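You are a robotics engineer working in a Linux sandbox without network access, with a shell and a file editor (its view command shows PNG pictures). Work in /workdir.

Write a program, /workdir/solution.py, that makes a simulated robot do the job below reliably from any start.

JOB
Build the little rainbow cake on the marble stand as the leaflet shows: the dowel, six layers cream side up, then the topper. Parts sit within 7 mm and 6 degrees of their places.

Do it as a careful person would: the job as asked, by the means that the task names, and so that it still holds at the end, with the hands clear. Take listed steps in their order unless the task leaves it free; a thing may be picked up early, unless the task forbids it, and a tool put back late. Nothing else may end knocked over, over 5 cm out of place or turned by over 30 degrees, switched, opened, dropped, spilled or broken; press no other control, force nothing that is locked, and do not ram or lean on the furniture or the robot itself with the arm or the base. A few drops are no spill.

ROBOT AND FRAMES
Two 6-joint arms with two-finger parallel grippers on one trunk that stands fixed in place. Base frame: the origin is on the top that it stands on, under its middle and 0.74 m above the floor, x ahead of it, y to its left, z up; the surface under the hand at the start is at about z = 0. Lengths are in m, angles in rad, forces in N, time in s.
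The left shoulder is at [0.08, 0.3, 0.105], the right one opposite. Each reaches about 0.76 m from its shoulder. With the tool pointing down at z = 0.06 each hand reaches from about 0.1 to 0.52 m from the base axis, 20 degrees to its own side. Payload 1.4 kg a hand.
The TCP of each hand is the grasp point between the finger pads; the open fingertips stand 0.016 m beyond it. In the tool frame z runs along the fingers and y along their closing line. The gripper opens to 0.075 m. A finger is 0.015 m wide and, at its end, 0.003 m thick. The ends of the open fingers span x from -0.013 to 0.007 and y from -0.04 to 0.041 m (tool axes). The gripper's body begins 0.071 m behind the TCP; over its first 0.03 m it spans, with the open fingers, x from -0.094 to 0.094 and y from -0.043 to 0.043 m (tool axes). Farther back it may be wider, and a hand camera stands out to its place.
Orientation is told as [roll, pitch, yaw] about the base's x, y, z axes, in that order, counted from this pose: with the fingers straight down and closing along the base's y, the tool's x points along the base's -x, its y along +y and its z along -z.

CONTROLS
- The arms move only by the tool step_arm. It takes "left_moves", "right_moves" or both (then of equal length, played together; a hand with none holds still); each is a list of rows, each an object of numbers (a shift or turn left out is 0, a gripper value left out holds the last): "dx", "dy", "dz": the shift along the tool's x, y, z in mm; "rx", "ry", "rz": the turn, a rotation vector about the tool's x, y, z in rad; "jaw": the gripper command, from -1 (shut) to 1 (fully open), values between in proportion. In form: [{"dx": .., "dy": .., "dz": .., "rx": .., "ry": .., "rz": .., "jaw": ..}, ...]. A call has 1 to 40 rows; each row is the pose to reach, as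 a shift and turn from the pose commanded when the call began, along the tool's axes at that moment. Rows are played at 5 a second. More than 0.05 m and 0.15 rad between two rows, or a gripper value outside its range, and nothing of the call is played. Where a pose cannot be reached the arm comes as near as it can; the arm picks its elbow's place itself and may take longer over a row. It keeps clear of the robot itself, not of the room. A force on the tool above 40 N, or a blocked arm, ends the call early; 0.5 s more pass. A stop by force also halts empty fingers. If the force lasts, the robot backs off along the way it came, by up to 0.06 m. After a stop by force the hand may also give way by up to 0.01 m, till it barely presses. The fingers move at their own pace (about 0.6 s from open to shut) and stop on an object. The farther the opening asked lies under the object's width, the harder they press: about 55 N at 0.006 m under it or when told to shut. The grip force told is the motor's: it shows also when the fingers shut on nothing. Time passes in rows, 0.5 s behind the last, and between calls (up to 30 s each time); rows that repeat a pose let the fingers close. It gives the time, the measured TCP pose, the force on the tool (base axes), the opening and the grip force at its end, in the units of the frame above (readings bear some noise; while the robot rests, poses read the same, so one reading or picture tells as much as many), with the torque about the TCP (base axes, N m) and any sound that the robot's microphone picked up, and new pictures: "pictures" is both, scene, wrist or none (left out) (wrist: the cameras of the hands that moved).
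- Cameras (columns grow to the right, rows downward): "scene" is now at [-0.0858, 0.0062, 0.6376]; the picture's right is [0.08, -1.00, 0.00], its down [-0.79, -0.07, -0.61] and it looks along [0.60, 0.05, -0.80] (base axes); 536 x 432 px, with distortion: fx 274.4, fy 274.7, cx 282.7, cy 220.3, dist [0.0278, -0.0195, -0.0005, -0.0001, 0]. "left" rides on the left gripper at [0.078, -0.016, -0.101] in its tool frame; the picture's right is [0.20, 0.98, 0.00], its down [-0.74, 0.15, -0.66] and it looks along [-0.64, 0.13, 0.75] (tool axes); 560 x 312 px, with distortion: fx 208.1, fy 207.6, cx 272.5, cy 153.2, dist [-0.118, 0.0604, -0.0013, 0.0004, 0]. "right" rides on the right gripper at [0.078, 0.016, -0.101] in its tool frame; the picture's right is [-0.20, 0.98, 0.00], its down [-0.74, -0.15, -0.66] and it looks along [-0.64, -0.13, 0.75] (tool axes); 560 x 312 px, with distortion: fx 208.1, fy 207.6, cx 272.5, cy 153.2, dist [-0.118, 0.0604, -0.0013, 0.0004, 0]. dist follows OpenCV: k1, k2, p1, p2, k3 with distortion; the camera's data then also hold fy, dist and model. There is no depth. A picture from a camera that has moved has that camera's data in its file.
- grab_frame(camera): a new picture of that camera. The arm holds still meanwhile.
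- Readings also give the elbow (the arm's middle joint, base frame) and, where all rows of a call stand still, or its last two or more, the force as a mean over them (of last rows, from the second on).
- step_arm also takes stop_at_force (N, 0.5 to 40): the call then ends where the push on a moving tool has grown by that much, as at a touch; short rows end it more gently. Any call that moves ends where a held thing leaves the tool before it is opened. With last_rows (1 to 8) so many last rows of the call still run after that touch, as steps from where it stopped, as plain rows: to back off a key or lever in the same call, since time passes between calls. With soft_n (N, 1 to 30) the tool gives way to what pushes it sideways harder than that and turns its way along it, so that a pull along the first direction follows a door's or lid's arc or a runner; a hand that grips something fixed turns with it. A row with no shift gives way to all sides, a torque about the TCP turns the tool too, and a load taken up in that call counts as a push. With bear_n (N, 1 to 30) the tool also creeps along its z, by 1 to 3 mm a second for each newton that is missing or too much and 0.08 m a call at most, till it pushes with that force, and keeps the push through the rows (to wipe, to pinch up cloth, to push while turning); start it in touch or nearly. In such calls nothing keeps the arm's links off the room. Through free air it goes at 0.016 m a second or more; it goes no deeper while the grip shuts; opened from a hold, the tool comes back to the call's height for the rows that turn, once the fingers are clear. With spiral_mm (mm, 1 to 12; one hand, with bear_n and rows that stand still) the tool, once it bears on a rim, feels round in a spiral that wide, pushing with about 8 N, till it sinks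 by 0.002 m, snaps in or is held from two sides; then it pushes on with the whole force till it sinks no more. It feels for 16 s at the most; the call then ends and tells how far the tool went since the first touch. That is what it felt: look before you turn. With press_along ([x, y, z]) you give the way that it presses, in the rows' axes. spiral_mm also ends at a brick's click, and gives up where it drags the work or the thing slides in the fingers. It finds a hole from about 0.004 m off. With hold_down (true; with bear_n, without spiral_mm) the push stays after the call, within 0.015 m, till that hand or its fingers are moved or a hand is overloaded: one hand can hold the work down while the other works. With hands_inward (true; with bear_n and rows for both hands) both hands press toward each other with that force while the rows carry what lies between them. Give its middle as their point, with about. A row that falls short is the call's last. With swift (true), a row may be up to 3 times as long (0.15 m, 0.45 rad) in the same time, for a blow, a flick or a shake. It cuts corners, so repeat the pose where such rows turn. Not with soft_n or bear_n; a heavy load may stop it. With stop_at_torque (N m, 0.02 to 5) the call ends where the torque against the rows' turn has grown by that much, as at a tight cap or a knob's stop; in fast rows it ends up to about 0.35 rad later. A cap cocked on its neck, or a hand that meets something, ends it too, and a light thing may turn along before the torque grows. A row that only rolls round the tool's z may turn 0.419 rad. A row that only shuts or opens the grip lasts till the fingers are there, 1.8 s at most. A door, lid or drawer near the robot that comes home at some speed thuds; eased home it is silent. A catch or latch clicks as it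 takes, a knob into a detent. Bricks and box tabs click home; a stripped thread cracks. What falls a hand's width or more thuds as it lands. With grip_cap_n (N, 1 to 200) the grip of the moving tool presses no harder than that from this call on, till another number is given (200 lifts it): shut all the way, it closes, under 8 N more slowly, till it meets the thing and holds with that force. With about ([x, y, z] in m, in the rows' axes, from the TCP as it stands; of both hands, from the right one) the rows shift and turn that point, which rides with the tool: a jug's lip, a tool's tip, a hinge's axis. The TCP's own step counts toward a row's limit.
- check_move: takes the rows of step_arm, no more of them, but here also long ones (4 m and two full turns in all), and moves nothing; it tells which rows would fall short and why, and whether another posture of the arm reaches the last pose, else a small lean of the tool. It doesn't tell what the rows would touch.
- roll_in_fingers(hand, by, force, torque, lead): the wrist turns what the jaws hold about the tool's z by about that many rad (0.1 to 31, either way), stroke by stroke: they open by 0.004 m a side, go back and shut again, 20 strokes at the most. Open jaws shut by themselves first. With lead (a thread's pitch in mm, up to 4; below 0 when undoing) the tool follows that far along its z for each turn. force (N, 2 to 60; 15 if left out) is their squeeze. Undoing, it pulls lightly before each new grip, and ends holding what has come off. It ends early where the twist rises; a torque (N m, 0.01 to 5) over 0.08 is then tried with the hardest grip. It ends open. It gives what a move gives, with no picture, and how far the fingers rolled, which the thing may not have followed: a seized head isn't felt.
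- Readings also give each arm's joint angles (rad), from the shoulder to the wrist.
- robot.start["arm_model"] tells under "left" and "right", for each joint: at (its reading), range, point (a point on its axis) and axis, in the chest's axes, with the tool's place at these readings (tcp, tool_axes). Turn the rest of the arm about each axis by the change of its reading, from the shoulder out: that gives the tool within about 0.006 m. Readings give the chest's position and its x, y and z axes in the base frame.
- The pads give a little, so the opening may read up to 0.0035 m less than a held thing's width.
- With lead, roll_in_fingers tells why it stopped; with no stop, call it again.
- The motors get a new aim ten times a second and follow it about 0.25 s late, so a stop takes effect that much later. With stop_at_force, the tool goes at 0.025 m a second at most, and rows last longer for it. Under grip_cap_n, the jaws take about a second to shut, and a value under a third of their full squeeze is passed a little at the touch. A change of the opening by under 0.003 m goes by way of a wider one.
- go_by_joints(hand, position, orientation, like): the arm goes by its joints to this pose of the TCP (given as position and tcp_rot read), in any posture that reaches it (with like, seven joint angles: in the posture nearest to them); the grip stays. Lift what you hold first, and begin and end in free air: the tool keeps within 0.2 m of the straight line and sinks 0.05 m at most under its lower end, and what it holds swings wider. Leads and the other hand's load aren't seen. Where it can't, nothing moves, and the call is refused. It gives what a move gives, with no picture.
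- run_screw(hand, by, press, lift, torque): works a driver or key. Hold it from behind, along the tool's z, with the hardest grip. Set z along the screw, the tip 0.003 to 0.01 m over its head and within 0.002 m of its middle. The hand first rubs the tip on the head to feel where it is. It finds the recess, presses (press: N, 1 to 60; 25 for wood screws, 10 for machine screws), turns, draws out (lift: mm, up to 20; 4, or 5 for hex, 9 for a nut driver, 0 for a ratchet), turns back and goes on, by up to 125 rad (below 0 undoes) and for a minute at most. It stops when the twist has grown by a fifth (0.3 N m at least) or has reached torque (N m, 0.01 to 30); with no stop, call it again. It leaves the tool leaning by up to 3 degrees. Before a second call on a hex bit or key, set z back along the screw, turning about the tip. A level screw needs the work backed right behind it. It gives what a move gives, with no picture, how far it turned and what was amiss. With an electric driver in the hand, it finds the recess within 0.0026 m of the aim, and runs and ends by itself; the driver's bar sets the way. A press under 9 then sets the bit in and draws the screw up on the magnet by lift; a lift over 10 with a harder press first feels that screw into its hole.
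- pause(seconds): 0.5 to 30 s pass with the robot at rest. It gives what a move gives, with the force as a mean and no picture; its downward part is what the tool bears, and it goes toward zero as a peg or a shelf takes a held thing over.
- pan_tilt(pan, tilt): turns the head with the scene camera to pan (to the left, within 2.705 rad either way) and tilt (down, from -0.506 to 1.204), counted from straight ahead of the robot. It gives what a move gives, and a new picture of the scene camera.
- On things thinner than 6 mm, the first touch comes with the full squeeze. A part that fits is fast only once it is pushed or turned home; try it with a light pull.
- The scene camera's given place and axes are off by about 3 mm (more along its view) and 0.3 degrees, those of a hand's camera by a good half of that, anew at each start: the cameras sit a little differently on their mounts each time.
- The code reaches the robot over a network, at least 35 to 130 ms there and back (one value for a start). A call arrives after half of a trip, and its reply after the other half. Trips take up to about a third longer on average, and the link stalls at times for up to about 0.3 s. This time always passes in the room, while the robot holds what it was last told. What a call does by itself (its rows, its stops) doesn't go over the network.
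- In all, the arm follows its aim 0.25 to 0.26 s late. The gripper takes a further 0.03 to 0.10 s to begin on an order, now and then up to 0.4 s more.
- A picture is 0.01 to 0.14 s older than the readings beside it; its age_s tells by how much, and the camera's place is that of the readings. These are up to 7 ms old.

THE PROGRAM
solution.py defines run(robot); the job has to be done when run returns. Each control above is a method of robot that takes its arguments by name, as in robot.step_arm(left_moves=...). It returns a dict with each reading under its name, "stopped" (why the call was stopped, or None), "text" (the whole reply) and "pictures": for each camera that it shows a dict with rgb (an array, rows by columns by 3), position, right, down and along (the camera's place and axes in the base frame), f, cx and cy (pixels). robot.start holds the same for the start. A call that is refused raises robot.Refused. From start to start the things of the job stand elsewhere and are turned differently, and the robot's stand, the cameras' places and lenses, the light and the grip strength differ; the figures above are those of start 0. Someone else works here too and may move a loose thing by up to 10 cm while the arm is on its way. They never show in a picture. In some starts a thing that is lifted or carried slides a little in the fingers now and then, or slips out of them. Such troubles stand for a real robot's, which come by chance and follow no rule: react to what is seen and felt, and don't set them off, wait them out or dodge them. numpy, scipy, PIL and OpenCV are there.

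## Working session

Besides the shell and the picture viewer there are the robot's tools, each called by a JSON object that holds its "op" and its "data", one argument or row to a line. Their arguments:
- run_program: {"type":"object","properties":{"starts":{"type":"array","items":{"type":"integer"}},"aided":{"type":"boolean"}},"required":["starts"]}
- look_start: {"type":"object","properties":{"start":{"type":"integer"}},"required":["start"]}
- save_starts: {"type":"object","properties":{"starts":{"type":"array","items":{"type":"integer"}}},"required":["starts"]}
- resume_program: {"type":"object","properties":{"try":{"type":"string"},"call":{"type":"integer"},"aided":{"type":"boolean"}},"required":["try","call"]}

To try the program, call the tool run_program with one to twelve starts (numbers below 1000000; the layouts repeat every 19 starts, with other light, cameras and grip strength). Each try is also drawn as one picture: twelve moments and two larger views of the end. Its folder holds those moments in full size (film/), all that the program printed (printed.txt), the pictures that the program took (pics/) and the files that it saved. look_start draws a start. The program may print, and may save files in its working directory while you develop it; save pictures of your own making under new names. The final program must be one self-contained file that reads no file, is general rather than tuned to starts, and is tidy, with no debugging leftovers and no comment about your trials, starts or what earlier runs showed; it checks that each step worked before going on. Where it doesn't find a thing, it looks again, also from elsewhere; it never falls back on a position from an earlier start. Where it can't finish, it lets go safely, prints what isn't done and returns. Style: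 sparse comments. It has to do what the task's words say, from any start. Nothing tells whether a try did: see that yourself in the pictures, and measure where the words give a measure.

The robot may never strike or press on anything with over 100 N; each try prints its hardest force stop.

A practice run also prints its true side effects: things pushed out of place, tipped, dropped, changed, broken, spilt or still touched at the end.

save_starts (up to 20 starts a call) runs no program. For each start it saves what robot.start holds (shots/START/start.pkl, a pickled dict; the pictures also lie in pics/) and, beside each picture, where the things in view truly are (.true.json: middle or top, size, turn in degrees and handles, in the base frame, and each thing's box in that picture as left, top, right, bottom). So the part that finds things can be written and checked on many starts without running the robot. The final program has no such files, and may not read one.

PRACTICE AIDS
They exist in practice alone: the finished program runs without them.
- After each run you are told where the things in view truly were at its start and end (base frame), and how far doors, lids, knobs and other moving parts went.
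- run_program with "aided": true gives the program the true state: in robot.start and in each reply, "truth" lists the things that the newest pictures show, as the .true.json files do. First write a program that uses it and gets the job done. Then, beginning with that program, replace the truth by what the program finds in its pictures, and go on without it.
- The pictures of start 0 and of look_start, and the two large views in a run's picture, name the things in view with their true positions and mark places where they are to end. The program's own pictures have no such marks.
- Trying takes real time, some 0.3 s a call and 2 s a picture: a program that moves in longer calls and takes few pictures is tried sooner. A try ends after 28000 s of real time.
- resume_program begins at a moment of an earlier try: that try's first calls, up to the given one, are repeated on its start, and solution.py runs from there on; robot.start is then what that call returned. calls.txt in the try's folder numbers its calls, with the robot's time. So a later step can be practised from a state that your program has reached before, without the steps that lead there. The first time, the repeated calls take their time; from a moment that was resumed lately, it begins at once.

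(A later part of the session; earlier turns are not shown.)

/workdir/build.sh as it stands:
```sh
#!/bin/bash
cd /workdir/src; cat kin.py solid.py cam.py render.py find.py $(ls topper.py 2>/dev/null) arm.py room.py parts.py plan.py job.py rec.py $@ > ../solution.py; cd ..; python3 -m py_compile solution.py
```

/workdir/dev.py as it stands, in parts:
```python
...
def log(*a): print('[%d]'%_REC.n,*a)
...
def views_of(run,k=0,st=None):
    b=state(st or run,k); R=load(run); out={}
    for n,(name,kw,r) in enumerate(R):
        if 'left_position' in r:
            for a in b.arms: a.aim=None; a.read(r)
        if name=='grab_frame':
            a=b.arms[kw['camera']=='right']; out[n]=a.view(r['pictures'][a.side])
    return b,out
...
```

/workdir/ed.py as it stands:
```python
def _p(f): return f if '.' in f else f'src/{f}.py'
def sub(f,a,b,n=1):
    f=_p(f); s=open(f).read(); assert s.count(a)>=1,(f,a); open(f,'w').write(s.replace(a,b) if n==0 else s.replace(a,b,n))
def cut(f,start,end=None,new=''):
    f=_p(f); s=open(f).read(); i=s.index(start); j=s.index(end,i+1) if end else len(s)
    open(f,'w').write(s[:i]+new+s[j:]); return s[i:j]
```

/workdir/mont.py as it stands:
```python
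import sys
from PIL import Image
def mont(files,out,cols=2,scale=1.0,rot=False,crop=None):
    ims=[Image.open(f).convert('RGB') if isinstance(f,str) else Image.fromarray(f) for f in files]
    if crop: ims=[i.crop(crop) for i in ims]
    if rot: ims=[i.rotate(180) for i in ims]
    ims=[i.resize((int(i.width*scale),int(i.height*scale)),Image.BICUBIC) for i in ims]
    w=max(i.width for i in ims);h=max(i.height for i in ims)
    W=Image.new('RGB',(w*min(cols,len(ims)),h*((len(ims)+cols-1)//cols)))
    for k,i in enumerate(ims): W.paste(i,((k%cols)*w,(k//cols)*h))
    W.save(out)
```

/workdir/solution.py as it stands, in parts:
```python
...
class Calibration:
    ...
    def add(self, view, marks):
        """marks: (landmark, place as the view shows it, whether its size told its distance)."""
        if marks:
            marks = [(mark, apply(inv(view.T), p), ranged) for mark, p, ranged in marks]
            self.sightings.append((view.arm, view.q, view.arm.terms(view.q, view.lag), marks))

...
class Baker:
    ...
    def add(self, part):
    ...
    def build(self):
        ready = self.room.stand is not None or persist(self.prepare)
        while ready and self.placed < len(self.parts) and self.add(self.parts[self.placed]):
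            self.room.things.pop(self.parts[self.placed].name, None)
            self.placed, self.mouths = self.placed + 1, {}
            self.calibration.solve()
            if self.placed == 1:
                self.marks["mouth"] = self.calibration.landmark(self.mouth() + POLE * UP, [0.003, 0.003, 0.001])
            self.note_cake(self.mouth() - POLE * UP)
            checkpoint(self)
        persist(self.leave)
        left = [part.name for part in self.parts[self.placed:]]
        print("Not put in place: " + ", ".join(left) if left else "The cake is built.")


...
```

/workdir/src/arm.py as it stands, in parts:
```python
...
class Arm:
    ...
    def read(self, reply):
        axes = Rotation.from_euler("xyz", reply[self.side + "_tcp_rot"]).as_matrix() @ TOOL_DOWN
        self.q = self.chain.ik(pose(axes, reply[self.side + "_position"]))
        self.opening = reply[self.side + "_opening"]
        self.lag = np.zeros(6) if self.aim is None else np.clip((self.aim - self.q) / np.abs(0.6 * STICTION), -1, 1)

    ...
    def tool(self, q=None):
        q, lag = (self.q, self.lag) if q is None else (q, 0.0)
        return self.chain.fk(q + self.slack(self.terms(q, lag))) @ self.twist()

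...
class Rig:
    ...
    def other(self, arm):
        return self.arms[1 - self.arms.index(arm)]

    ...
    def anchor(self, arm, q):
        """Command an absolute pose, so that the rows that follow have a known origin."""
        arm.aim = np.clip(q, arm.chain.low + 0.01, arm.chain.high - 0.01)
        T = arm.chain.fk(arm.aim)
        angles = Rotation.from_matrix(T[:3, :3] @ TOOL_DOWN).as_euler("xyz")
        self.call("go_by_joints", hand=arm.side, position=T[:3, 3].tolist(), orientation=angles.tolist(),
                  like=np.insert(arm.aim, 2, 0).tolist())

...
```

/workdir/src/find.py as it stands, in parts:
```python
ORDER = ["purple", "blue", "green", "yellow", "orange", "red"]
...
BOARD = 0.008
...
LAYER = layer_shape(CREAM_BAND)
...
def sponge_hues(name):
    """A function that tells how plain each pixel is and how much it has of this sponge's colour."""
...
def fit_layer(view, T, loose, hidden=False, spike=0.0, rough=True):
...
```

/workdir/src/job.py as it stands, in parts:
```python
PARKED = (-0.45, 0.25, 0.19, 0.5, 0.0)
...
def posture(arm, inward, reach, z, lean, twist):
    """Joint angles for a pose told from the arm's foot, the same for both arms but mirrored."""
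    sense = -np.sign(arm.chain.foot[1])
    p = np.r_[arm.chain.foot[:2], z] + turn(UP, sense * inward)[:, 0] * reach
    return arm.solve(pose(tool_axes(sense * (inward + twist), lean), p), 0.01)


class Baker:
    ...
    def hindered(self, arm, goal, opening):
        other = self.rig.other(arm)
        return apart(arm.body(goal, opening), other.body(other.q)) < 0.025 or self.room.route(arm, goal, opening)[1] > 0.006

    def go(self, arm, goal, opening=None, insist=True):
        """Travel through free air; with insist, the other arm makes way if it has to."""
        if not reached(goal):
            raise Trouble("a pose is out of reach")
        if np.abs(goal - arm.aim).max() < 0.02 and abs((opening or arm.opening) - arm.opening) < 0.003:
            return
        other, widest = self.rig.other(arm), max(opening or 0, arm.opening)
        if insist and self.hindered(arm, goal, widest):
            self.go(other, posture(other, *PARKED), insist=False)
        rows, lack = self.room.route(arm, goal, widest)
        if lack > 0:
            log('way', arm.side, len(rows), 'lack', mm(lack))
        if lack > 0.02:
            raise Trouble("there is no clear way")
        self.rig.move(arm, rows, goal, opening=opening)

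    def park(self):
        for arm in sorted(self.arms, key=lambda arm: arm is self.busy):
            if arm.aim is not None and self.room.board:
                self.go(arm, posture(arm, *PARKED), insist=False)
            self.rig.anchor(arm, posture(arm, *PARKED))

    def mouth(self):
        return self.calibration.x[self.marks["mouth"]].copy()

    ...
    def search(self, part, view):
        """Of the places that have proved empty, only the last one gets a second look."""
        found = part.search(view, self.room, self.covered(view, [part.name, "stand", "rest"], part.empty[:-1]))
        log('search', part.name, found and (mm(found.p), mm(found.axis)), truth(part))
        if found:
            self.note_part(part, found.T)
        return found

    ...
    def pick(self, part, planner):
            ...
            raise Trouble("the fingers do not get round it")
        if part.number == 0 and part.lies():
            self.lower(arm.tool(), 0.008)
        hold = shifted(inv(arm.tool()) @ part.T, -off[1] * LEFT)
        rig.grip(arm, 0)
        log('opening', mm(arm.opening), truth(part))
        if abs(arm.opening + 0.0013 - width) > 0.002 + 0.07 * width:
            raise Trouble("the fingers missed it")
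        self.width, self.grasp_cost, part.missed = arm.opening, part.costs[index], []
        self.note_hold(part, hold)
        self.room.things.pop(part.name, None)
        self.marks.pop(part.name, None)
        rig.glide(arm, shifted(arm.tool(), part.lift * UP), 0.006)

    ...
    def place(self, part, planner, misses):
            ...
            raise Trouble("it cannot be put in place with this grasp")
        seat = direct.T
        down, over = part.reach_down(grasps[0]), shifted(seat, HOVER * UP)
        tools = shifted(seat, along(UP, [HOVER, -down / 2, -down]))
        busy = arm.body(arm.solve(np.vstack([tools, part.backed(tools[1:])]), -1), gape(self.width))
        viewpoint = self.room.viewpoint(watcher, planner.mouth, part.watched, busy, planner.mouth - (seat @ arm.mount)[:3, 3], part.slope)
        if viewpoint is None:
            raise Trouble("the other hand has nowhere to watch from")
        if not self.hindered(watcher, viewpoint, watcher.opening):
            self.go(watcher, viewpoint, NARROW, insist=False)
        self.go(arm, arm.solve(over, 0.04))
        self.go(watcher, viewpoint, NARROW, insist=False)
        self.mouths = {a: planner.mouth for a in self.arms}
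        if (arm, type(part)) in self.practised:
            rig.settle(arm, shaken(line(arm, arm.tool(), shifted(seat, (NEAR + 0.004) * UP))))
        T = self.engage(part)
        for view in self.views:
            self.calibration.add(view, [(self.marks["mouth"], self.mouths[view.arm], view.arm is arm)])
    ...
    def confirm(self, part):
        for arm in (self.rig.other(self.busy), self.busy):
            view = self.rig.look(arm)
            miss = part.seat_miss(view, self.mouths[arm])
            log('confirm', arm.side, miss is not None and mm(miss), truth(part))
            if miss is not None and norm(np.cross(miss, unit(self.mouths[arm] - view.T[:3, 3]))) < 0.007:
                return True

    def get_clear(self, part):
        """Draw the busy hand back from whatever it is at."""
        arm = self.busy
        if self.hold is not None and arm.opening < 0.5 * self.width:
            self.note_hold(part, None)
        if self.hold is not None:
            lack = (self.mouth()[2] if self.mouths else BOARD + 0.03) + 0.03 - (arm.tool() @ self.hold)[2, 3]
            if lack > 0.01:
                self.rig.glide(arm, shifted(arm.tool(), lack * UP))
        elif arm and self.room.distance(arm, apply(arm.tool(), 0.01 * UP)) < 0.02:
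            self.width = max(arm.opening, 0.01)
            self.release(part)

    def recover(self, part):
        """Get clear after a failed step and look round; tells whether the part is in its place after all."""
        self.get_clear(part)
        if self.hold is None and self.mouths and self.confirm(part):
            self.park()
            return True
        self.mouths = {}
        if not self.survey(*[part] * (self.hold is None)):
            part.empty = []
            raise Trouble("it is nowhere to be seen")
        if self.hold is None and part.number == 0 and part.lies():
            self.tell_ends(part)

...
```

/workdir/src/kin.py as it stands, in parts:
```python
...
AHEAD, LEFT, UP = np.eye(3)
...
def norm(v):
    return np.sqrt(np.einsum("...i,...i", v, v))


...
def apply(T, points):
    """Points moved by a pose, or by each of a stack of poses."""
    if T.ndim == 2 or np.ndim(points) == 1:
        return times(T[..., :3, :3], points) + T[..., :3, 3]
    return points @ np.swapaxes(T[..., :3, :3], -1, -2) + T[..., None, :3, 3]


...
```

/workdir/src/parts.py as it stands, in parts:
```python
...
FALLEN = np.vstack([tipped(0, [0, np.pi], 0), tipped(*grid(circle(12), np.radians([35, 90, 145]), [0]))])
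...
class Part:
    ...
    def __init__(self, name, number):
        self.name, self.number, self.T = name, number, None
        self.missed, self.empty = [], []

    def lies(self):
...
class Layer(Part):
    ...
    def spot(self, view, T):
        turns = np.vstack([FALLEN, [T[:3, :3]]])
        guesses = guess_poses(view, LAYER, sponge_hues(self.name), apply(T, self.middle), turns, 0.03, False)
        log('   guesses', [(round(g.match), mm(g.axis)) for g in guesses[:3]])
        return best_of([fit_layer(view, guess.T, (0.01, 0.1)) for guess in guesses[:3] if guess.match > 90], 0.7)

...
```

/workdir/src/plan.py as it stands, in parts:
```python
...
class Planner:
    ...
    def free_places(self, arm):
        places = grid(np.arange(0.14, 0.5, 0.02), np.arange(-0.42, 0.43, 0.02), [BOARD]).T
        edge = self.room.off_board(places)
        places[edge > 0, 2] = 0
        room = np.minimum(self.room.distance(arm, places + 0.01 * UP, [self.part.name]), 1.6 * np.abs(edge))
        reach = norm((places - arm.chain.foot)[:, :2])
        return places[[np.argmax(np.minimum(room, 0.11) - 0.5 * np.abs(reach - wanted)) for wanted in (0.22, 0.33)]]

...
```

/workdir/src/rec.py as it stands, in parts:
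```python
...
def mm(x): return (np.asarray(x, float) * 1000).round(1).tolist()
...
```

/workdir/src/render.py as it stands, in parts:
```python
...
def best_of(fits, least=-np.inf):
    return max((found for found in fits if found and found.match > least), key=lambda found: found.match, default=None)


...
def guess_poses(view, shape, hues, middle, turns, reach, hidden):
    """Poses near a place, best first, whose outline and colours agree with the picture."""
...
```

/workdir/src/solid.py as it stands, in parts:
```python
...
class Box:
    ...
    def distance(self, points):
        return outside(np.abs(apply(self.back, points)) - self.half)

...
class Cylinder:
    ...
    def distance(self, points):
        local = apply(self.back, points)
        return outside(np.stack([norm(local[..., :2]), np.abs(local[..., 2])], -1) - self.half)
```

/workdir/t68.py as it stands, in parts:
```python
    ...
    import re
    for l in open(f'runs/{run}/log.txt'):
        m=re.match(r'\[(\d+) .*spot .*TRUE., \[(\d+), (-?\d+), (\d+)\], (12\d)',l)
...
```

```bash
cd /workdir && cat src/render.py
```

```text
class Balls:
    """Balls of one size, squashed along z."""

    def __init__(self, centres, radius, half_height, paint):
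        self.scale = np.array([1 / radius, 1 / radius, 1 / half_height])
        self.centres, self.paint = np.array(centres) * self.scale, paint

    def hits(self, o, d):
        o, d = o * self.scale, d * self.scale
        length = np.sqrt(np.einsum("ij,ij->i", d, d))
        to = self.centres - o
        b = (d / length[:, None]) @ to.T
        gap = b * b - ((to * to).sum(1) - 1)
        i = np.flatnonzero((gap > 0).any(1))
        t = np.where(gap[i] > 0, b[i] - np.sqrt(np.abs(gap[i])), np.inf)
        nearest, t = t.argmin(1), t.min(1) / length[i]
        yield i, t, unit((d[i] * t[:, None] - to[nearest]) * self.scale), self.paint


class Lathe:
    """A profile of (radius, z) points turned about z, run from the bottom outward and up."""

    def __init__(self, profile, paints, frame=np.eye(4), cut=None):
        self.profile, self.paints, self.frame, self.cut = profile, paints, frame, cut

    def hits(self, o, d):
        R = self.frame[:3, :3]
        o, d = (o - self.frame[:3, 3]) @ R, d @ R
        dd, od, oo = d[:, 0] ** 2 + d[:, 1] ** 2, d[:, :2] @ o[:2], o[:2] @ o[:2]
        near = np.flatnonzero(od * od > dd * (oo - max(r for r, _ in self.profile) ** 2))
        d, dd, od = d[near], dd[near], od[near]
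        dz = np.where(np.abs(d[:, 2]) < 1e-9, 1e-9, d[:, 2])
        for (r0, z0), (r1, z1), paint in zip(self.profile, self.profile[1:], self.paints):
            if z0 == z1:
                t = (z0 - o[2]) / dz
                r2 = oo + t * (2 * od + t * dd)
                ok = (r2 >= min(r0, r1) ** 2) & (r2 <= max(r0, r1) ** 2) & (dz * (r1 - r0) > 0)
            else:
                slope = (r1 - r0) / (z1 - z0)
                r = r0 + slope * (o[2] - z0)
                a, b = dd - (slope * dz) ** 2 + 1e-12, od - r * slope * dz
                gap = b * b - a * (oo - r * r)
                t = (-b - np.sign(z1 - z0) * np.sqrt(np.abs(gap))) / a
                z = o[2] + t * dz
                ok = (gap > 0) & (z >= min(z0, z1)) & (z <= max(z0, z1))
            if self.cut is not None:
                ok &= o[1] + t * d[:, 1] > self.cut
            i = np.flatnonzero(ok & (t > 0))
            normal = np.empty((len(i), 3))
            normal[:, :2] = unit(o[:2] + d[i, :2] * t[i, None] + 1e-12) * (z1 - z0)
            normal[:, 2] = r0 - r1
            yield near[i], t[i], normal / np.hypot(z1 - z0, r1 - r0) @ R.T, paint


class Shape:
    """groups lists the paints that are plain, of a first hue, of a second hue and of any other."""

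    def __init__(self, parts, rings, middle=None, groups=None):
        self.parts, self.middle, self.groups = parts, middle, groups
        self.hull = np.vstack([ring(r, z, 16) for r, z in rings])

    def cast(self, o, d):
        depth, normal, paint = np.full(len(d), np.inf), np.zeros((len(d), 3)), np.full(len(d), -1)
        for part in self.parts:
            for i, t, n, k in part.hits(o, d):
                front = t < depth[i]
                i = i[front]
                depth[i], normal[i], paint[i] = t[front], n[front], k
        return depth, normal, paint


def spread(values, known):
    """Fill the unknown pixels from the nearest known ones."""
    known = known.astype(np.float32)[..., None]
    both = np.concatenate([values * known, known], -1).astype(np.float32)
    both = blur(both, 1.2) + 1e-2 * blur(both, 3.0) + 1e-6 * both.mean((0, 1)) + 1e-12
    return both[..., :-1] / both[..., -1:]


class Patch:
    """The part of a picture round a thing, compared with a drawing of its shape."""

    def __init__(self, view, shape, T, stride, hidden):
        self.view, self.shape, self.stride = view, shape, stride
        local = apply(inv(view.T) @ T, shape.hull)
        uv = view.pixels(local)
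        self.low = np.maximum(np.floor(uv.min(0) - 7 * stride), 0).astype(int)
        high = np.minimum(uv.max(0) + 8 * stride, [view.w, view.h])
        self.size = w, h = tuple(int(n) for n in (high - self.low) // stride)
        self.usable = min(w, h) > 8 and local[:, 2].min() > 0.01
        if not self.usable:
            return
        window = np.s_[self.low[1]:self.low[1] + h * stride, self.low[0]:self.low[0] + w * stride]
        self.rgb = blur(self.shrink(view.rgb[window]), 0.6)
        self.free = self.shrink((view.robot | hidden)[window].astype(np.float32)) < 0.3
        n = 3 if w * h < 3000 else 2
        grid = np.stack(np.meshgrid(np.arange(w * n), np.arange(h * n)), -1)
        grid = grid + np.random.default_rng(0).random(grid.shape)
        self.rays = view.rays(grid * stride / n - 0.5 + self.low)

    def shrink(self, image):
        return cv2.resize(image, self.size, interpolation=cv2.INTER_AREA)

    def compare(self, T):
        """Normal equations for a shift and turn of T, the share of contrast explained, the colours."""
        view, fine = self.view, self.rays.shape[:2]
        C = inv(T) @ view.T
        depth, normal, paint = self.shape.cast(C[:3, 3], self.rays.reshape(-1, 3) @ C[:3, :3].T)
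        hit = paint >= 0
        cover = self.shrink(hit.reshape(fine).astype(np.float32))
        alpha = blur(cover, 1.0)
        use = self.free & (blur(cover, 1.4) > 0.03)
        if (use & (cover > 0.5)).sum() < 12:
            return None
        back = spread(self.rgb, self.free & (alpha < 0.02)) * (1 - alpha[..., None])
        light = np.c_[np.ones(len(hit)), normal].astype(np.float32).reshape(fine + (4,))
        paints = np.flatnonzero(np.bincount(paint[hit]))
        masks = [(paint == k).reshape(fine + (1,)) for k in paints]
        basis = np.concatenate([blur(self.shrink(light * m), 1.0) for m in masks], -1)
        A, y = basis[use].astype(float), (self.rgb - back)[use]
        ridge = np.diag(np.tile([1e-2, 0.3, 0.3, 0.3], len(paints)))
        weight = np.ones(len(A))
        for _ in range(2):
            tint = np.linalg.solve((A.T * weight) @ A + ridge, (A.T * weight) @ y)
            error = np.linalg.norm(y - A @ tint, axis=1)
            weight = 1 / (1 + (error / (3 * np.median(error) + 8)) ** 2)
        drawn = (basis @ tint.astype(np.float32) + back).astype(np.float32)
        gv, gu = (g[use] for g in np.gradient(drawn, axis=(0, 1)))
        far = self.shrink(np.where(hit, depth, 0).reshape(fine).astype(np.float32))
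        far = blur(far, 1.4)[use] / blur(cover, 1.4)[use]
        local = unit(self.shrink(self.rays)[use]) * far[:, None]
        lever = apply(view.T, local) - T[:3, 3]
        moves = np.stack([np.broadcast_to(e, lever.shape) for e in np.eye(3)] + [np.cross(e, lever) for e in np.eye(3)])
        flow = (view.pixels(local + 1e-5 * moves @ view.T[:3, :3]) - view.pixels(local)) / (1e-5 * self.stride)
        J = -(flow[..., :1] * gu + flow[..., 1:] * gv)
        J = np.concatenate([J, cv2.Laplacian(drawn, -1)[use][None]])
        J = J - A @ (np.linalg.solve((A.T * weight) @ A + ridge, A.T * weight) @ J)
        miss = y - A @ tint
        noise = 8 * ((weight * error ** 2).sum() / (3 * weight.sum()) + 1)
        Jw = (J * weight[:, None]).reshape(7, -1) / noise
        H, g = Jw @ J.reshape(7, -1).T, Jw @ miss.ravel()
        H[6, 6] += 10
        H, g = H[:6, :6] - np.outer(H[:6, 6], H[6, :6]) / H[6, 6], g[:6] - H[:6, 6] * g[6] / H[6, 6]
        sv, su = (s[use] for s in np.gradient(self.rgb, axis=(0, 1)))
        match = (su * gu + sv * gv).sum() / np.sqrt((su ** 2 + sv ** 2).sum() * (gu ** 2 + gv ** 2).sum() + 1e-9)
        colours = {}
        for j, k in enumerate(paints):
            share = A[:, 4 * j]
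            if share.sum() > 1:
                colours[k] = A[:, 4 * j:4 * j + 4].sum(0) @ tint[4 * j:4 * j + 4] / share.sum()
        return H, g, match, colours


class Fit:
    def __init__(self, T, match=0.0, colours=None):
        self.T, self.match, self.colours = T, match, colours or {}
        self.p, self.axis = T[:3, 3], T[:3, 2]


def best_of(fits, least=-np.inf):
    return max((found for found in fits if found and found.match > least), key=lambda found: found.match, default=None)


def fit(view, shape, T, strides, loose, hidden=False, locked=(0, 0, 0)):
    """Move a shape till its drawing matches the picture; loose says how far it may shift and turn, but not about locked."""
    first, result = T, Fit(T)
    prior = np.diag(np.r_[np.ones(3) / loose[0], np.ones(3) / loose[1]] ** 2)
    prior[3:, 3:] += 1e6 * np.outer(locked, locked)
    for stride in strides:
        patch = Patch(view, shape, T, stride, hidden)
        for _ in range(7):
            terms = patch.usable and patch.compare(T)
            if not terms:
                break
            H, g, match, colours = terms
            gone = np.r_[T[:3, 3] - first[:3, 3], rotvec(T[:3, :3] @ first[:3, :3].T)]
            step = np.linalg.solve(H + prior, g - prior @ gone)
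            after = apply(pose(rot(step[3:]) @ T[:3, :3], T[:3, 3] + step[:3]), shape.hull)
            moved = np.abs(view.project(after) - view.project(apply(T, shape.hull))).max() / stride
            step *= min(1.0, 3.0 / (moved + 1e-9))
            T = pose(rot(step[3:]) @ T[:3, :3], T[:3, 3] + step[:3])
            result = Fit(T, match, colours)
            if moved < (0.08 if stride == strides[-1] else 0.2):
                break
    return result


def edge_tensor(image, faint):
    """Strength and doubled direction of the edges, the strength levelled off above faint."""
    gv, gu = np.gradient(image, axis=(0, 1))
    uu, vv, uv = (blur((a * b).sum(-1), 0.5) for a, b in ((gu, gu), (gv, gv), (gu, gv)))
    return np.stack([uu + vv, uu - vv, 2 * uv]) / (uu + vv + faint ** 2)


def seek(view, shape, T, reach, hidden=False, count=3):
    """Poses across the line of sight, best first, where the shape's edges lie on the picture's."""
    hull = apply(inv(view.T) @ T, shape.hull)
    middle, uv = hull.mean(0), view.pixels(hull)
    pad = int(1.2 * reach * view.f[0] / max(middle[2], 0.08)) + 1
    low = np.maximum(uv.min(0) - 4, -pad).astype(int)
    high = np.minimum(uv.max(0) + 5, [view.w + pad, view.h + pad]).astype(int)
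    if min(high - low) < 9 or hull[:, 2].min() < 0.01:
        return []
    rays = view.rays(np.stack(np.meshgrid(*map(np.arange, low, high)), -1))
    C = inv(T) @ view.T
    _, normal, paint = shape.cast(C[:3, 3], rays.reshape(-1, 3) @ C[:3, :3].T)
    drawing = np.c_[0.3 * normal, paint[:, None] == np.unique(paint)].reshape(rays.shape[:2] + (-1,))
    drawn = edge_tensor(blur(drawing.astype(np.float32), 0.9), 0.15)[1:]
    free = ~(view.robot | hidden)
    shown = np.vstack([edge_tensor(np.log(blur(view.rgb, 0.6) + 25), 0.04)[1:] * free, [free]]).astype(np.float32)
    shown = np.pad(shown, ((0, 0), (2 * pad,) * 2, (2 * pad,) * 2))[:, low[1] + pad:high[1] + 3 * pad, low[0] + pad:high[0] + 3 * pad]
    score = sum(cv2.matchTemplate(a, b, cv2.TM_CCORR) for a, b in zip(shown, [*drawn, -0.25 * (drawn ** 2).sum(0)]))
    peaks = np.argwhere(score == ndimage.maximum_filter(score, 7))
    peaks = peaks[np.argsort(-score[tuple(peaks.T)])[:count]]
    moved = view.rays(view.pixels(middle) + peaks[:, ::-1] - pad) * norm(middle) - middle
    return [Fit(shifted(T, view.T[:3, :3] @ d), match=score[tuple(peak)] / ((drawn ** 2).sum() + 1)) for d, peak in zip(moved, peaks)]


def guess_poses(view, shape, hues, middle, turns, reach, hidden):
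    """Poses near a place, best first, whose outline and colours agree with the picture."""
    cell, half = 0.002, 19
    ray = middle - view.T[:3, 3]
    steps = np.arange(-half - reach // cell, half + reach // cell + 1) * cell
    plane = middle + along(across(ray), steps) + along(np.cross(unit(ray), across(ray)), steps)[:, None]
    pixel = norm(ray) / view.f[0] / cell
    rgb = sample(view, plane, blur(view.rgb, max(0.5 / pixel, 0.3)))
    free = (sample(view, plane, (view.robot | hidden) * 1.0) < 0.5) & view.inside(view.project(plane))
    shown = (np.vstack([hues(rgb), edge_tensor(np.log(rgb + 25), 0.06)[1:], [free]]) * free).astype(np.float32)
    inner = np.abs(steps) < (half + 0.5) * cell
    rays = unit(plane[inner][:, inner] - view.T[:3, 3])
    guesses = []
    for R in turns:
        paint = shape.cast(shape.middle - ray @ R, rays.reshape(-1, 3) @ R)[2].reshape(rays.shape[:2])
        kinds = blur(np.stack([np.isin(paint, k) for k in shape.groups], -1).astype(np.float32), max(0.7 * pixel, 0.6))
        white, first, second, other = np.moveaxis(kinds, -1, 0)
        _, *edges = 0.8 * edge_tensor(kinds, 0.2)
        plain = 0.5 * (white - first - other)
        drawn = [plain, 2 * first - white, 2 * second - white, 2 * edges[0], 2 * edges[1],
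                 -0.8 * np.maximum(plain, 0) - 0.7 * (first ** 2 + second ** 2) - edges[0] ** 2 - edges[1] ** 2]
        score = sum(cv2.matchTemplate(a, b.astype(np.float32), cv2.TM_CCORR) for a, b in zip(shown, drawn))
        i, j = np.unravel_index(score.argmax(), score.shape)
        guesses.append(Fit(pose(R, plane[i + half, j + half] - R @ shape.middle), match=score[i, j]))
    return sorted(guesses, key=lambda guess: -guess.match)


def guess_near(view, shape, hues, T, reach, roll, hidden=False):
    """The best pose across the line of sight and rolled about it by up to that much."""
    middle = apply(T, shape.middle)
    turns = turn(unit(middle - view.T[:3, 3]), np.arange(-roll, roll + 0.01, 0.15)) @ T[:3, :3]
    return max(guess_poses(view, shape, hues, middle, turns, reach, hidden),
               key=lambda guess: guess.match * (1 - 0.25 * norm(guess.axis - T[:3, 2])))
```

```bash
cd /workdir && cat > t77.py <<'E'
from dev import *
import re
# all failed / odd spots of layers in drop runs: guesses and fits
for run in sorted(r for r in os.listdir('runs') if r[:3] in ('029','030')):
    L=open(f'runs/{run}/log.txt').read().split('\n')
    todo=[]
    name=None
    for i,l in enumerate(L):
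        m=re.search(r'choose (\w+)',l)
        if m: name=m.group(1)
        if '] spot' in l and 'guesses' in L[i-1] and name in ORDER:
            n=int(l[1:].split()[0]); was=np.array(eval(re.search(r'was (\[.*?\])',l).group(1)))/1000
            tr=l[l.index("('TRUE'"):]
            todo.append((n,name,was,tr))
    if not todo: continue
    b,V=views_of(run,-1)
    for n,name,was,tr in todo:
        t=eval(tr); c=np.array(t[1])/1000
        v=V[n]
        g=guess_poses(v,LAYER,sponge_hues(name),was+0.005*UP,FALLEN,0.03,False)[:3]
        f=[fit_layer(v,x.T,(0.01,0.1)) for x in g]
        print(run[4:],n,name,t[2],[(round(x.match),round(y.match,2),int(np.degrees(np.arccos(y.axis[2]))),int(1000*norm(apply(y.T,LAYER.middle)-c))) for x,y in zip(g,f)])
E
timeout 550 python3 t77.py
```

```text
start44 200 orange 180 [(779, np.float32(0.89), 179, 8), (779, np.float32(0.89), 178, 8), (777, np.float32(0.89), 179, 8)]
start44 203 orange 180 [(907, np.float32(0.75), 149, 10), (907, np.float32(0.86), 178, 6), (899, np.float32(0.75), 148, 10)]
start44 213 orange 180 [(837, np.float32(0.77), 178, 8), (810, np.float32(0.77), 178, 8), (796, np.float32(0.77), 178, 8)]
start44 222 orange 180 [(834, np.float32(0.79), 179, 7), (791, np.float32(0.66), 98, 8), (769, np.float32(0.79), 179, 7)]
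start44 231 orange 180 [(832, np.float32(0.79), 179, 7), (792, np.float32(0.66), 97, 8), (761, np.float32(0.79), 179, 7)]
start44 241 orange 180 [(827, np.float32(0.79), 179, 8), (778, np.float32(0.64), 99, 9), (766, np.float32(0.79), 179, 8)]
start44 252 orange 180 [(840, np.float32(0.78), 179, 8), (796, np.float32(0.65), 98, 9), (774, np.float32(0.78), 179, 8)]
start44 262 orange 180 [(817, np.float32(0.78), 179, 8), (781, np.float32(0.65), 98, 9), (762, np.float32(0.78), 179, 8)]
start44 272 orange 180 [(819, np.float32(0.79), 179, 7), (776, np.float32(0.66), 98, 8), (771, np.float32(0.79), 179, 7)]
start44 281 orange 180 [(852, np.float32(0.86), 179, 7), (827, np.float32(0.86), 179, 7), (812, np.float32(0.86), 179, 7)]
start44 290 orange 180 [(850, np.float32(0.85), 179, 7), (821, np.float32(0.85), 179, 7), (806, np.float32(0.84), 179, 7)]
start44 299 orange 180 [(843, np.float32(0.86), 179, 7), (820, np.float32(0.86), 179, 7), (806, np.float32(0.86), 179, 7)]
start40 58 purple 126 [(263, np.float32(0.81), 71, 4), (218, np.float32(0.56), 126, 45), (172, np.float32(0.66), 127, 21)]
start40 61 purple 126 [(749, np.float32(0.57), 132, 7), (738, np.float32(0.71), 122, 5), (728, np.float32(0.58), 132, 6)]
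start40 64 purple 126 [(379, np.float32(0.82), 79, 18), (306, np.float32(0.65), 128, 24), (294, np.float32(0.55), 91, 18)]
start40 78 purple 90 [(275, np.float32(0.88), 89, 16), (97, np.float32(0.48), 88, 29), (37, np.float32(0.66), 87, 25)]
start40 94 purple 90 [(422, np.float32(0.9), 89, 14), (335, np.float32(0.87), 92, 12), (156, np.float32(0.76), 120, 14)]
start40 96 purple 90 [(313, np.float32(0.77), 92, 14), (205, np.float32(0.72), 89, 11), (25, np.float32(0.72), 89, 11)]
start40 123 purple 90 [(272, np.float32(0.74), 95, 15), (149, np.float32(0.75), 86, 18), (-6, np.float32(0.63), 91, 54)]
start40 125 purple 90 [(460, np.float32(0.89), 89, 14), (324, np.float32(0.85), 92, 17), (269, np.float32(0.76), 122, 14)]
start40 127 purple 90 [(277, np.float32(0.79), 91, 12), (181, np.float32(0.75), 89, 15), (11, np.float32(0.79), 91, 12)]
start45 53 purple 111 [(91, np.float32(0.43), 142, 63), (68, np.float32(0.31), 49, 11), (45, np.float32(0.47), 54, 36)]
start45 59 purple 111 [(85, np.float32(0.45), 142, 61), (63, np.float32(0.37), 26, 19), (38, np.float32(0.47), 32, 32)]
start45 84 purple 111 [(835, np.float32(0.82), 138, 8), (835, np.float32(0.82), 141, 7), (815, np.float32(0.83), 123, 4)]
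start45 87 purple 111 [(84, np.float32(0.55), 147, 58), (63, np.float32(0.52), 39, 34), (48, np.float32(0.5), 51, 52)]
start45 93 purple 111 [(833, np.float32(0.83), 136, 7), (827, np.float32(0.82), 141, 7), (812, np.float32(0.83), 137, 8)]
start45 96 purple 111 [(49, np.float32(0.48), 136, 63), (30, np.float32(0.39), 36, 16), (20, np.float32(0.5), 130, 23)]
start45 102 purple 111 [(832, np.float32(0.8), 145, 7), (831, np.float32(0.82), 140, 7), (816, np.float32(0.81), 141, 7)]
start45 105 purple 111 [(60, np.float32(0.54), 139, 68), (43, np.float32(0.35), 40, 30), (29, np.float32(0.51), 133, 37)]
start45 111 purple 111 [(829, np.float32(0.74), 144, 4), (813, np.float32(0.81), 136, 6), (801, np.float32(0.83), 124, 5)]
start45 114 purple 111 [(31, np.float32(0.39), 23, 46), (26, np.float32(0.47), 137, 56), (22, np.float32(0.41), 129, 10)]
start45 120 purple 111 [(820, np.float32(0.82), 138, 8), (819, np.float32(0.81), 142, 8), (797, np.float32(0.84), 123, 5)]
start45 123 purple 111 [(36, np.float32(0.52), 136, 68), (24, np.float32(0.47), 35, 19), (14, np.float32(0.56), 48, 51)]
start45 129 purple 111 [(842, np.float32(0.84), 134, 9), (831, np.float32(0.83), 135, 9), (824, np.float32(0.84), 122, 4)]
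start45 132 purple 111 [(79, np.float32(0.45), 144, 56), (42, np.float32(0.42), 53, 54), (39, np.float32(0.43), 28, 56)]
start45 138 purple 111 [(829, np.float32(0.81), 139, 6), (827, np.float32(0.74), 148, 4), (814, np.float32(0.81), 142, 7)]
start45 141 purple 111 [(77, np.float32(0.61), 126, 37), (70, np.float32(0.61), 126, 37), (69, np.float32(0.51), 47, 36)]
start45 147 purple 111 [(830, np.float32(0.8), 144, 6), (824, np.float32(0.81), 141, 6), (807, np.float32(0.84), 122, 3)]
start45 150 purple 111 [(54, np.float32(0.36), 140, 47), (35, np.float32(0.45), 37, 25), (32, np.float32(0.39), 128, 24)]
start52 218 orange 180 [(749, np.float32(0.87), 179, 4), (747, np.float32(0.87), 178, 4), (742, np.float32(0.87), 178, 4)]
start52 229 orange 180 [(858, np.float32(0.91), 179, 6), (858, np.float32(0.84), 154, 6), (855, np.float32(0.84), 154, 6)]
start52 231 orange 180 [(793, np.float32(0.8), 178, 6), (775, np.float32(0.8), 178, 6), (770, np.float32(0.8), 178, 6)]
start52 233 orange 180 [(505, np.float32(0.91), 179, 0), (502, np.float32(0.76), 33, 4), (390, np.float32(0.75), 33, 3)]
start52 243 orange 90 [(297, np.float32(0.64), 73, 14), (160, np.float32(0.77), 89, 6), (-30, np.float32(0.63), 72, 14)]
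start52 245 orange 90 [(443, np.float32(0.88), 89, 9), (348, np.float32(0.85), 93, 10), (144, np.float32(0.88), 89, 9)]
start52 247 orange 90 [(362, np.float32(0.56), 72, 14), (209, np.float32(0.66), 83, 11), (7, np.float32(0.66), 83, 11)]
start52 253 orange 90 [(410, np.float32(0.55), 71, 20), (175, np.float32(0.48), 91, 9), (87, np.float32(0.46), 133, 5)]
start52 278 orange 90 [(357, np.float32(0.57), 72, 15), (182, np.float32(0.54), 93, 6), (-1, np.float32(0.32), 99, 7)]
start52 284 orange 90 [(402, np.float32(0.55), 71, 21), (165, np.float32(0.49), 91, 8), (85, np.float32(0.43), 134, 6)]
start52 309 orange 90 [(366, np.float32(0.56), 71, 17), (173, np.float32(0.67), 82, 13), (4, np.float32(0.67), 82, 13)]
start52 315 orange 90 [(374, np.float32(0.55), 71, 17), (175, np.float32(0.65), 82, 13), (10, np.float32(0.55), 71, 17)]
```

```bash
cd /workdir && cat > e1.py <<'E'
from ed import *
cut('job','    def park(self):','    def mouth(self):','''    def stow(self, arm):
        if arm.aim is not None and self.room.board:
            self.go(arm, posture(arm, *PARKED), insist=False)
        self.rig.anchor(arm, posture(arm, *PARKED))

    def park(self):
        idle, busy = sorted(self.arms, key=lambda arm: arm is self.busy)
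        try:
            self.stow(idle)
        except Trouble:
            idle, busy = busy, idle
            self.stow(idle)
        self.stow(busy)

''')
sub('job','''        if lack > 0:
            log('way', arm.side, len(rows), 'lack', mm(lack))
''','''        log('way', arm.side, len(rows), 'lack', mm(lack)) if lack > 0 else 0
''')
sub('job','''        if not self.hindered(watcher, viewpoint, watcher.opening):
''','''        parked = np.abs(watcher.aim - posture(watcher, *PARKED)).max() < 0.1
        if not parked and not self.hindered(watcher, viewpoint, watcher.opening):
''')
sub('job','''            lack = (self.mouth()[2] if self.mouths else BOARD + 0.03) + 0.03 - (arm.tool() @ self.hold)[2, 3]''',
'''            lack = (self.mouth()[2] if self.mouths else BOARD + 0.03) + part.lift - (arm.tool() @ self.hold)[2, 3]''')
sub('job','''        self.get_clear(part)
        if self.hold is None and self.mouths and self.confirm(part):''','''        try:
            self.get_clear(part)
        except Trouble:
            self.stow(self.rig.other(self.busy))
            self.get_clear(part)
        if self.hold is None and self.mouths and self.confirm(part):''')
sub('job','''        self.width, self.grasp_cost, part.missed = arm.opening, part.costs[index], []''',
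'''        self.width, self.grasp_cost, part.missed, part.lifted = arm.opening, part.costs[index], [], True''')
sub('parts','''        self.missed, self.empty = [], []
''','''        self.missed, self.empty, self.lifted = [], [], False
''')
sub('parts','''        return best_of([fit_layer(view, guess.T, (0.01, 0.1)) for guess in guesses[:3] if guess.match > 90], 0.7)''',
'''        least = max(0.8 * guesses[0].match, 90)
        return best_of([fit_layer(view, guess.T, (0.01, 0.1)) for guess in guesses[:3] if guess.match > least], 0.52)''')
sub('parts','''        if found:
            room.things["rest"]''','''        if found and (not self.lifted or room.things["rest"].distance(found.p) < 0.01):
            room.things["rest"]''')
sub('plan','np.arange(0.14, 0.5, 0.02)','np.arange(0.18, 0.5, 0.02)')
E
python3 e1.py && cat src/kin.py src/solid.py src/cam.py && grep -n "log(" src/*.py | grep -v "np.log\|rec.py\|exp_" | wc -l
```

```text
import itertools

import cv2
import numpy as np
from scipy import ndimage
from scipy.optimize import least_squares
from scipy.spatial import cKDTree
from scipy.spatial.transform import Rotation

AHEAD, LEFT, UP = np.eye(3)
TOOL_DOWN = np.diag([-1.0, 1.0, -1.0])
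MOVING = [0, 1, 3, 4, 5, 6]


def norm(v):
    return np.sqrt(np.einsum("...i,...i", v, v))


def unit(v):
    return v / norm(v)[..., None]


def along(axis, amount):
    return np.asarray(amount, float)[..., None] * axis


def across(ray):
    return unit(np.cross(ray, UP))


def rot(v):
    v = np.asarray(v, float)
    angle = norm(v)[..., None, None] + 1e-12
    K = v[..., [[0, 2, 1], [2, 0, 0], [1, 0, 0]]] * [[0, -1, 1], [1, 0, -1], [-1, 1, 0]] / angle
    return np.eye(3) + np.sin(angle) * K + (1 - np.cos(angle)) * K @ K


def turn(axis, angle):
    return rot(along(axis, angle))


def rotvec(R):
    return Rotation.from_matrix(R).as_rotvec()


def swing(a, b):
    """The shortest turn that takes direction a to b."""
    axis = np.cross(a, b) + 1e-12 * AHEAD
    return turn(unit(axis), np.arctan2(norm(axis), a @ b))


def angle_about(axis, a, b):
    flat = (a * b).sum(-1) - (a * axis).sum(-1) * (b * axis).sum(-1)
    return np.arctan2((np.cross(a, b) * axis).sum(-1), flat)


def times(R, v):
    return np.einsum("...ij,...j->...i", R, v)


def pose(R=np.eye(3), p=(0, 0, 0)):
    T = np.zeros(np.broadcast_shapes(R.shape[:-2], np.shape(p)[:-1]) + (4, 4))
    T[..., :3, :3], T[..., :3, 3], T[..., 3, 3] = R, p, 1
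    return T


def inv(T):
    back = np.swapaxes(T[..., :3, :3], -1, -2)
    return pose(back, -times(back, T[..., :3, 3]))


def apply(T, points):
    """Points moved by a pose, or by each of a stack of poses."""
    if T.ndim == 2 or np.ndim(points) == 1:
        return times(T[..., :3, :3], points) + T[..., :3, 3]
    return points @ np.swapaxes(T[..., :3, :3], -1, -2) + T[..., None, :3, 3]


def shifted(T, d):
    return pose(T[..., :3, :3], T[..., :3, 3] + d)


def circle(n, whole=2 * np.pi):
    return np.arange(n) * whole / n


def ring(radius, z, n):
    a = circle(n)
    return np.stack([radius * np.cos(a), radius * np.sin(a), np.full(n, z)], 1)


def grid(*values):
    return np.array(list(itertools.product(*values))).T


def tipped(toward, tilt, spin):
    return turn(UP, toward) @ turn(LEFT, tilt) @ turn(UP, spin)


def tool_axes(heading, lean):
    """Fingers down, their tips swung out by lean toward the heading."""
    return turn(UP, heading) @ turn(-LEFT, lean) @ TOOL_DOWN


def reached(q):
    return np.isfinite(q).all(-1)


class Chain:
    """A turning foot, three parallel hinges and two wrist axes that cross."""

    def __init__(self, model, chest):
        self.at = np.array(model["at"])[MOVING]
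        self.low, self.high = np.array(model["range"])[MOVING].T
        self.points = apply(chest, np.array(model["point"])[MOVING])
        self.axes = unit(np.array(model["axis"])[MOVING] @ chest[:3, :3].T)
        self.tool = chest @ pose(rot(rotvec(np.array(model["tool_axes"]).T)), model["tcp"])
        self.foot = self.points[0]
        self.points[4] += self.axes[4] * ((self.points[5] - self.points[4]) @ self.axes[4])

    def frames(self, q):
        turns = turn(self.axes, q - self.at)
        steps = pose(turns, self.points - times(turns, self.points))
        for i in range(1, 6):
            steps[..., i, :, :] = steps[..., i - 1, :, :] @ steps[..., i, :, :]
        R = steps[..., :3, :3]
        return steps[..., 5, :, :] @ self.tool, times(R, self.points) + steps[..., :3, 3], times(R, self.axes)

    def fk(self, q):
        return self.frames(q)[0]

    def jacobian(self, q):
        T, points, axes = self.frames(q)
        return T, np.vstack([np.cross(axes, T[:3, 3] - points).T, axes.T])

    def bearing(self, p):
        return angle_about(UP, AHEAD, p - self.foot)

    def ik(self, goal):
        """Joint angles for the goal, limits aside; NaN where it is too far."""
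        _, shoulder, elbow, wrist, cross, _ = self.points
        spin, hinge, _, _, side, roll = self.axes
        moved = goal @ inv(self.tool)
        heading = angle_about(spin, cross - self.foot, apply(moved, cross) - self.foot)
        moved = pose(turn(spin, -heading), self.foot) @ shifted(moved, -self.foot)
        new_roll = moved[..., :3, :3] @ roll
        new_side = unit(np.cross(hinge, new_roll)) * np.sign(np.cross(hinge, roll) @ side)
        pitch = angle_about(hinge, side, new_side)
        span = apply(moved, cross) - turn(hinge, pitch) @ (cross - wrist) - shoulder
        upper, fore = elbow - shoulder, wrist - elbow
        cosine = (norm(span) ** 2 - upper @ upper - fore @ fore) / (2 * norm(upper) * norm(fore))
        bend = np.arccos(np.where(np.abs(cosine) < 1, cosine, np.nan)) - angle_about(hinge, upper, fore)
        lift = angle_about(hinge, upper + turn(hinge, bend) @ fore, span)
        return self.at + np.stack([heading, lift, bend, pitch - lift - bend,
                                   angle_about(new_side, turn(hinge, pitch) @ roll, new_roll),
                                   angle_about(new_roll, new_side, moved[..., :3, :3] @ side)], -1)


def outside(gaps):
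    return norm(np.maximum(gaps, 0)) + np.minimum(gaps.max(-1), 0)


class Box:
    def __init__(self, T, half):
        self.back, self.half = inv(T), half
        self.hull = apply(T, grid(*[(-1, 1)] * 3).T * half)

    def distance(self, points):
        return outside(np.abs(apply(self.back, points)) - self.half)

    def hides(self, eye, points):
        """Whether the lines of sight to the points pass through the face at -x, or close by it."""
        eye, points = apply(self.back, eye), apply(self.back, points)
        share = (eye[0] + self.half[0]) / (eye[0] - points[..., :1] + 1e-9)
        return ((np.abs(share - 0.5) < 0.5) & (np.abs(eye + share * (points - eye)) - 0.01 < self.half)).all(-1)


class Cylinder:
    def __init__(self, T, radius, height):
        self.back, self.half = inv(T @ pose(p=height / 2 * UP)), (radius, height / 2)
        self.hull = apply(T, np.vstack([ring(radius, 0, 16), ring(radius, height, 16)]))

    def distance(self, points):
        local = apply(self.back, points)
        return outside(np.stack([norm(local[..., :2]), np.abs(local[..., 2])], -1) - self.half)


def blur(image, sigma):
    return cv2.GaussianBlur(image, (0, 0), sigma, borderType=cv2.BORDER_REPLICATE)


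def saturation(rgb):
    return (rgb.max(-1) - rgb.min(-1)) / (rgb.max(-1) + 10)


def plainness(rgb):
    return np.clip((0.36 - saturation(rgb)) / 0.14, 0, 1)


def balanced(rgb):
    """The picture with its pale, plain areas brought to one tint and brightness."""
    some, tint = blur(rgb, 1.5)[::4, ::4], [1.04, 1.0, 0.96]
    white = np.percentile(some.min(-1), 90) + 1
    plain = some[(saturation(some) < 0.22) & (some.min(-1) > 0.6 * white)]
    cast = np.median(np.vstack([plain / plain.mean(-1, keepdims=True), [tint] * 500]), 0)
    return rgb * (tint / cast * np.clip(170 / white, 0.8, 1.4)).astype(np.float32)


class View:
    """One picture with its lens; T is the camera's pose in the base frame. Nothing is sought behind the screen."""

    def __init__(self, picture):
        self.rgb = balanced(np.asarray(picture["rgb"], np.float32))
        self.h, self.w = self.rgb.shape[:2]
        self.f = np.array([picture["f"], picture.get("fy", picture["f"])])
        self.c = np.array([picture["cx"], picture["cy"]])
        self.dist = np.array(picture.get("dist", np.zeros(5)), float)
        axes = np.array([picture["right"], picture["down"], picture["along"]]).T
        self.told = pose(Rotation.from_matrix(axes).as_matrix(), picture["position"])
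        self.T, self.arm, self.screen = self.told, None, None
        self.robot = self.dark_masses()

    def dark_masses(self):
        """Mask of the robot's black parts."""
        smooth = blur(self.rgb, 0.8)
        high, low = smooth.max(-1), smooth.min(-1)
        dark = ((high < 0.5 * np.percentile(low, 90)) & (high - low < 0.2 * high + 4)).astype(np.uint8)
        _, labels, stats, _ = cv2.connectedComponentsWithStats(cv2.morphologyEx(dark, cv2.MORPH_OPEN, np.ones((3, 3))))
        large = stats[:, cv2.CC_STAT_AREA] > 700
        large[0] = False
        return cv2.dilate(large[labels].astype(np.uint8), np.ones((5, 5))) > 0

    def pixels(self, local):
        x, y = np.moveaxis(np.clip(local[..., :2] / np.maximum(local[..., 2:], 1e-3), -3, 3), -1, 0)
        k1, k2, p1, p2, k3 = self.dist
        r2 = x * x + y * y
        k = 1 + r2 * (k1 + r2 * (k2 + r2 * k3))
        u = x * k + 2 * p1 * x * y + p2 * (r2 + 2 * x * x)
        v = y * k + p1 * (r2 + 2 * y * y) + 2 * p2 * x * y
        return np.stack([u, v], -1) * self.f + self.c

    def project(self, points):
        return self.pixels(apply(inv(self.T), points))

    def rays(self, uv):
        """Unit rays in the camera's axes."""
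        uv = np.asarray(uv, float)
        K = np.array([[self.f[0], 0, self.c[0]], [0, self.f[1], self.c[1]], [0, 0, 1]])
        xy = cv2.undistortPoints(uv.reshape(-1, 1, 2), K, self.dist).reshape(uv.shape)
        return unit(np.concatenate([xy, np.ones(uv.shape[:-1] + (1,))], -1))

    def at_height(self, uv, z):
        d = self.rays(uv) @ self.T[:3, :3].T
        return self.T[:3, 3] + d * (z - self.T[2, 3]) / d[..., 2:]

    def inside(self, uv, margin=0):
        return np.all((uv >= margin) & (uv <= np.array([self.w, self.h]) - 1 - margin), -1)


def sample(view, points, image=None):
    uv = view.project(points).astype(np.float32)
    flat = uv.reshape(len(uv), -1, 2)
    image = view.rgb if image is None else image
    values = cv2.remap(image, flat[..., 0], flat[..., 1], cv2.INTER_LINEAR, borderMode=cv2.BORDER_REPLICATE)
    return values.reshape(uv.shape[:-1] + image.shape[2:])
28
```

```bash
cd /workdir && cat > final.py <<'E'
import re, ast, collections, sys
src=''.join(open(f'src/{f}.py').read() for f in 'kin solid cam render find topper arm room parts plan job'.split())
lines=[l for l in src.split('\n') if not re.match(r'\s*(log|trouble_hook|checkpoint)\(',l)]
s='\n'.join(lines).replace('self.room.stand is not None or persist','persist')
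s='''"""Builds the rainbow cake: the dowel, six layers from purple up to red, then the topper.

One hand carries each part while the other hand's camera watches from the side.
"""
'''+s
tree=ast.parse(s)
words=collections.Counter(re.findall(r'[A-Za-z_]\w*',re.sub(r'""".*?"""|#.*?\n','\n',s,flags=re.S)))
defined=set()
for n in ast.walk(tree):
    if isinstance(n,(ast.FunctionDef,ast.ClassDef)): defined.add(n.name)
    elif isinstance(n,ast.Name) and isinstance(n.ctx,ast.Store): defined.add(n.id)
    elif isinstance(n,ast.Attribute) and isinstance(n.ctx,ast.Store): defined.add(n.attr)
    elif isinstance(n,ast.arg): defined.add(n.arg)
print('used once:',sorted(n for n in defined if words[n]==1))
for f in ast.walk(tree):
    if isinstance(f,ast.FunctionDef):
        st={n.id for n in ast.walk(f) if isinstance(n,ast.Name) and isinstance(n.ctx,ast.Store)}|{a.arg for a in f.args.args}
        ld={n.id for n in ast.walk(f) if isinstance(n,ast.Name) and isinstance(n.ctx,ast.Load)}
        u=st-ld-{'_','self'}
        if u: print('unused in',f.name,u)
for w in ('truth','mm','open','pickle'): 
    if words[w]: print('LEFT',w,words[w])
print(len(s.split('\n')),'lines; longest',max(map(len,s.split('\n'))))
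open(sys.argv[1] if len(sys.argv)>1 else 'solution.py','w').write(s)
E
python3 final.py
```

```text
used once: ['__lt__', 'run']
2089 lines; longest 141
```

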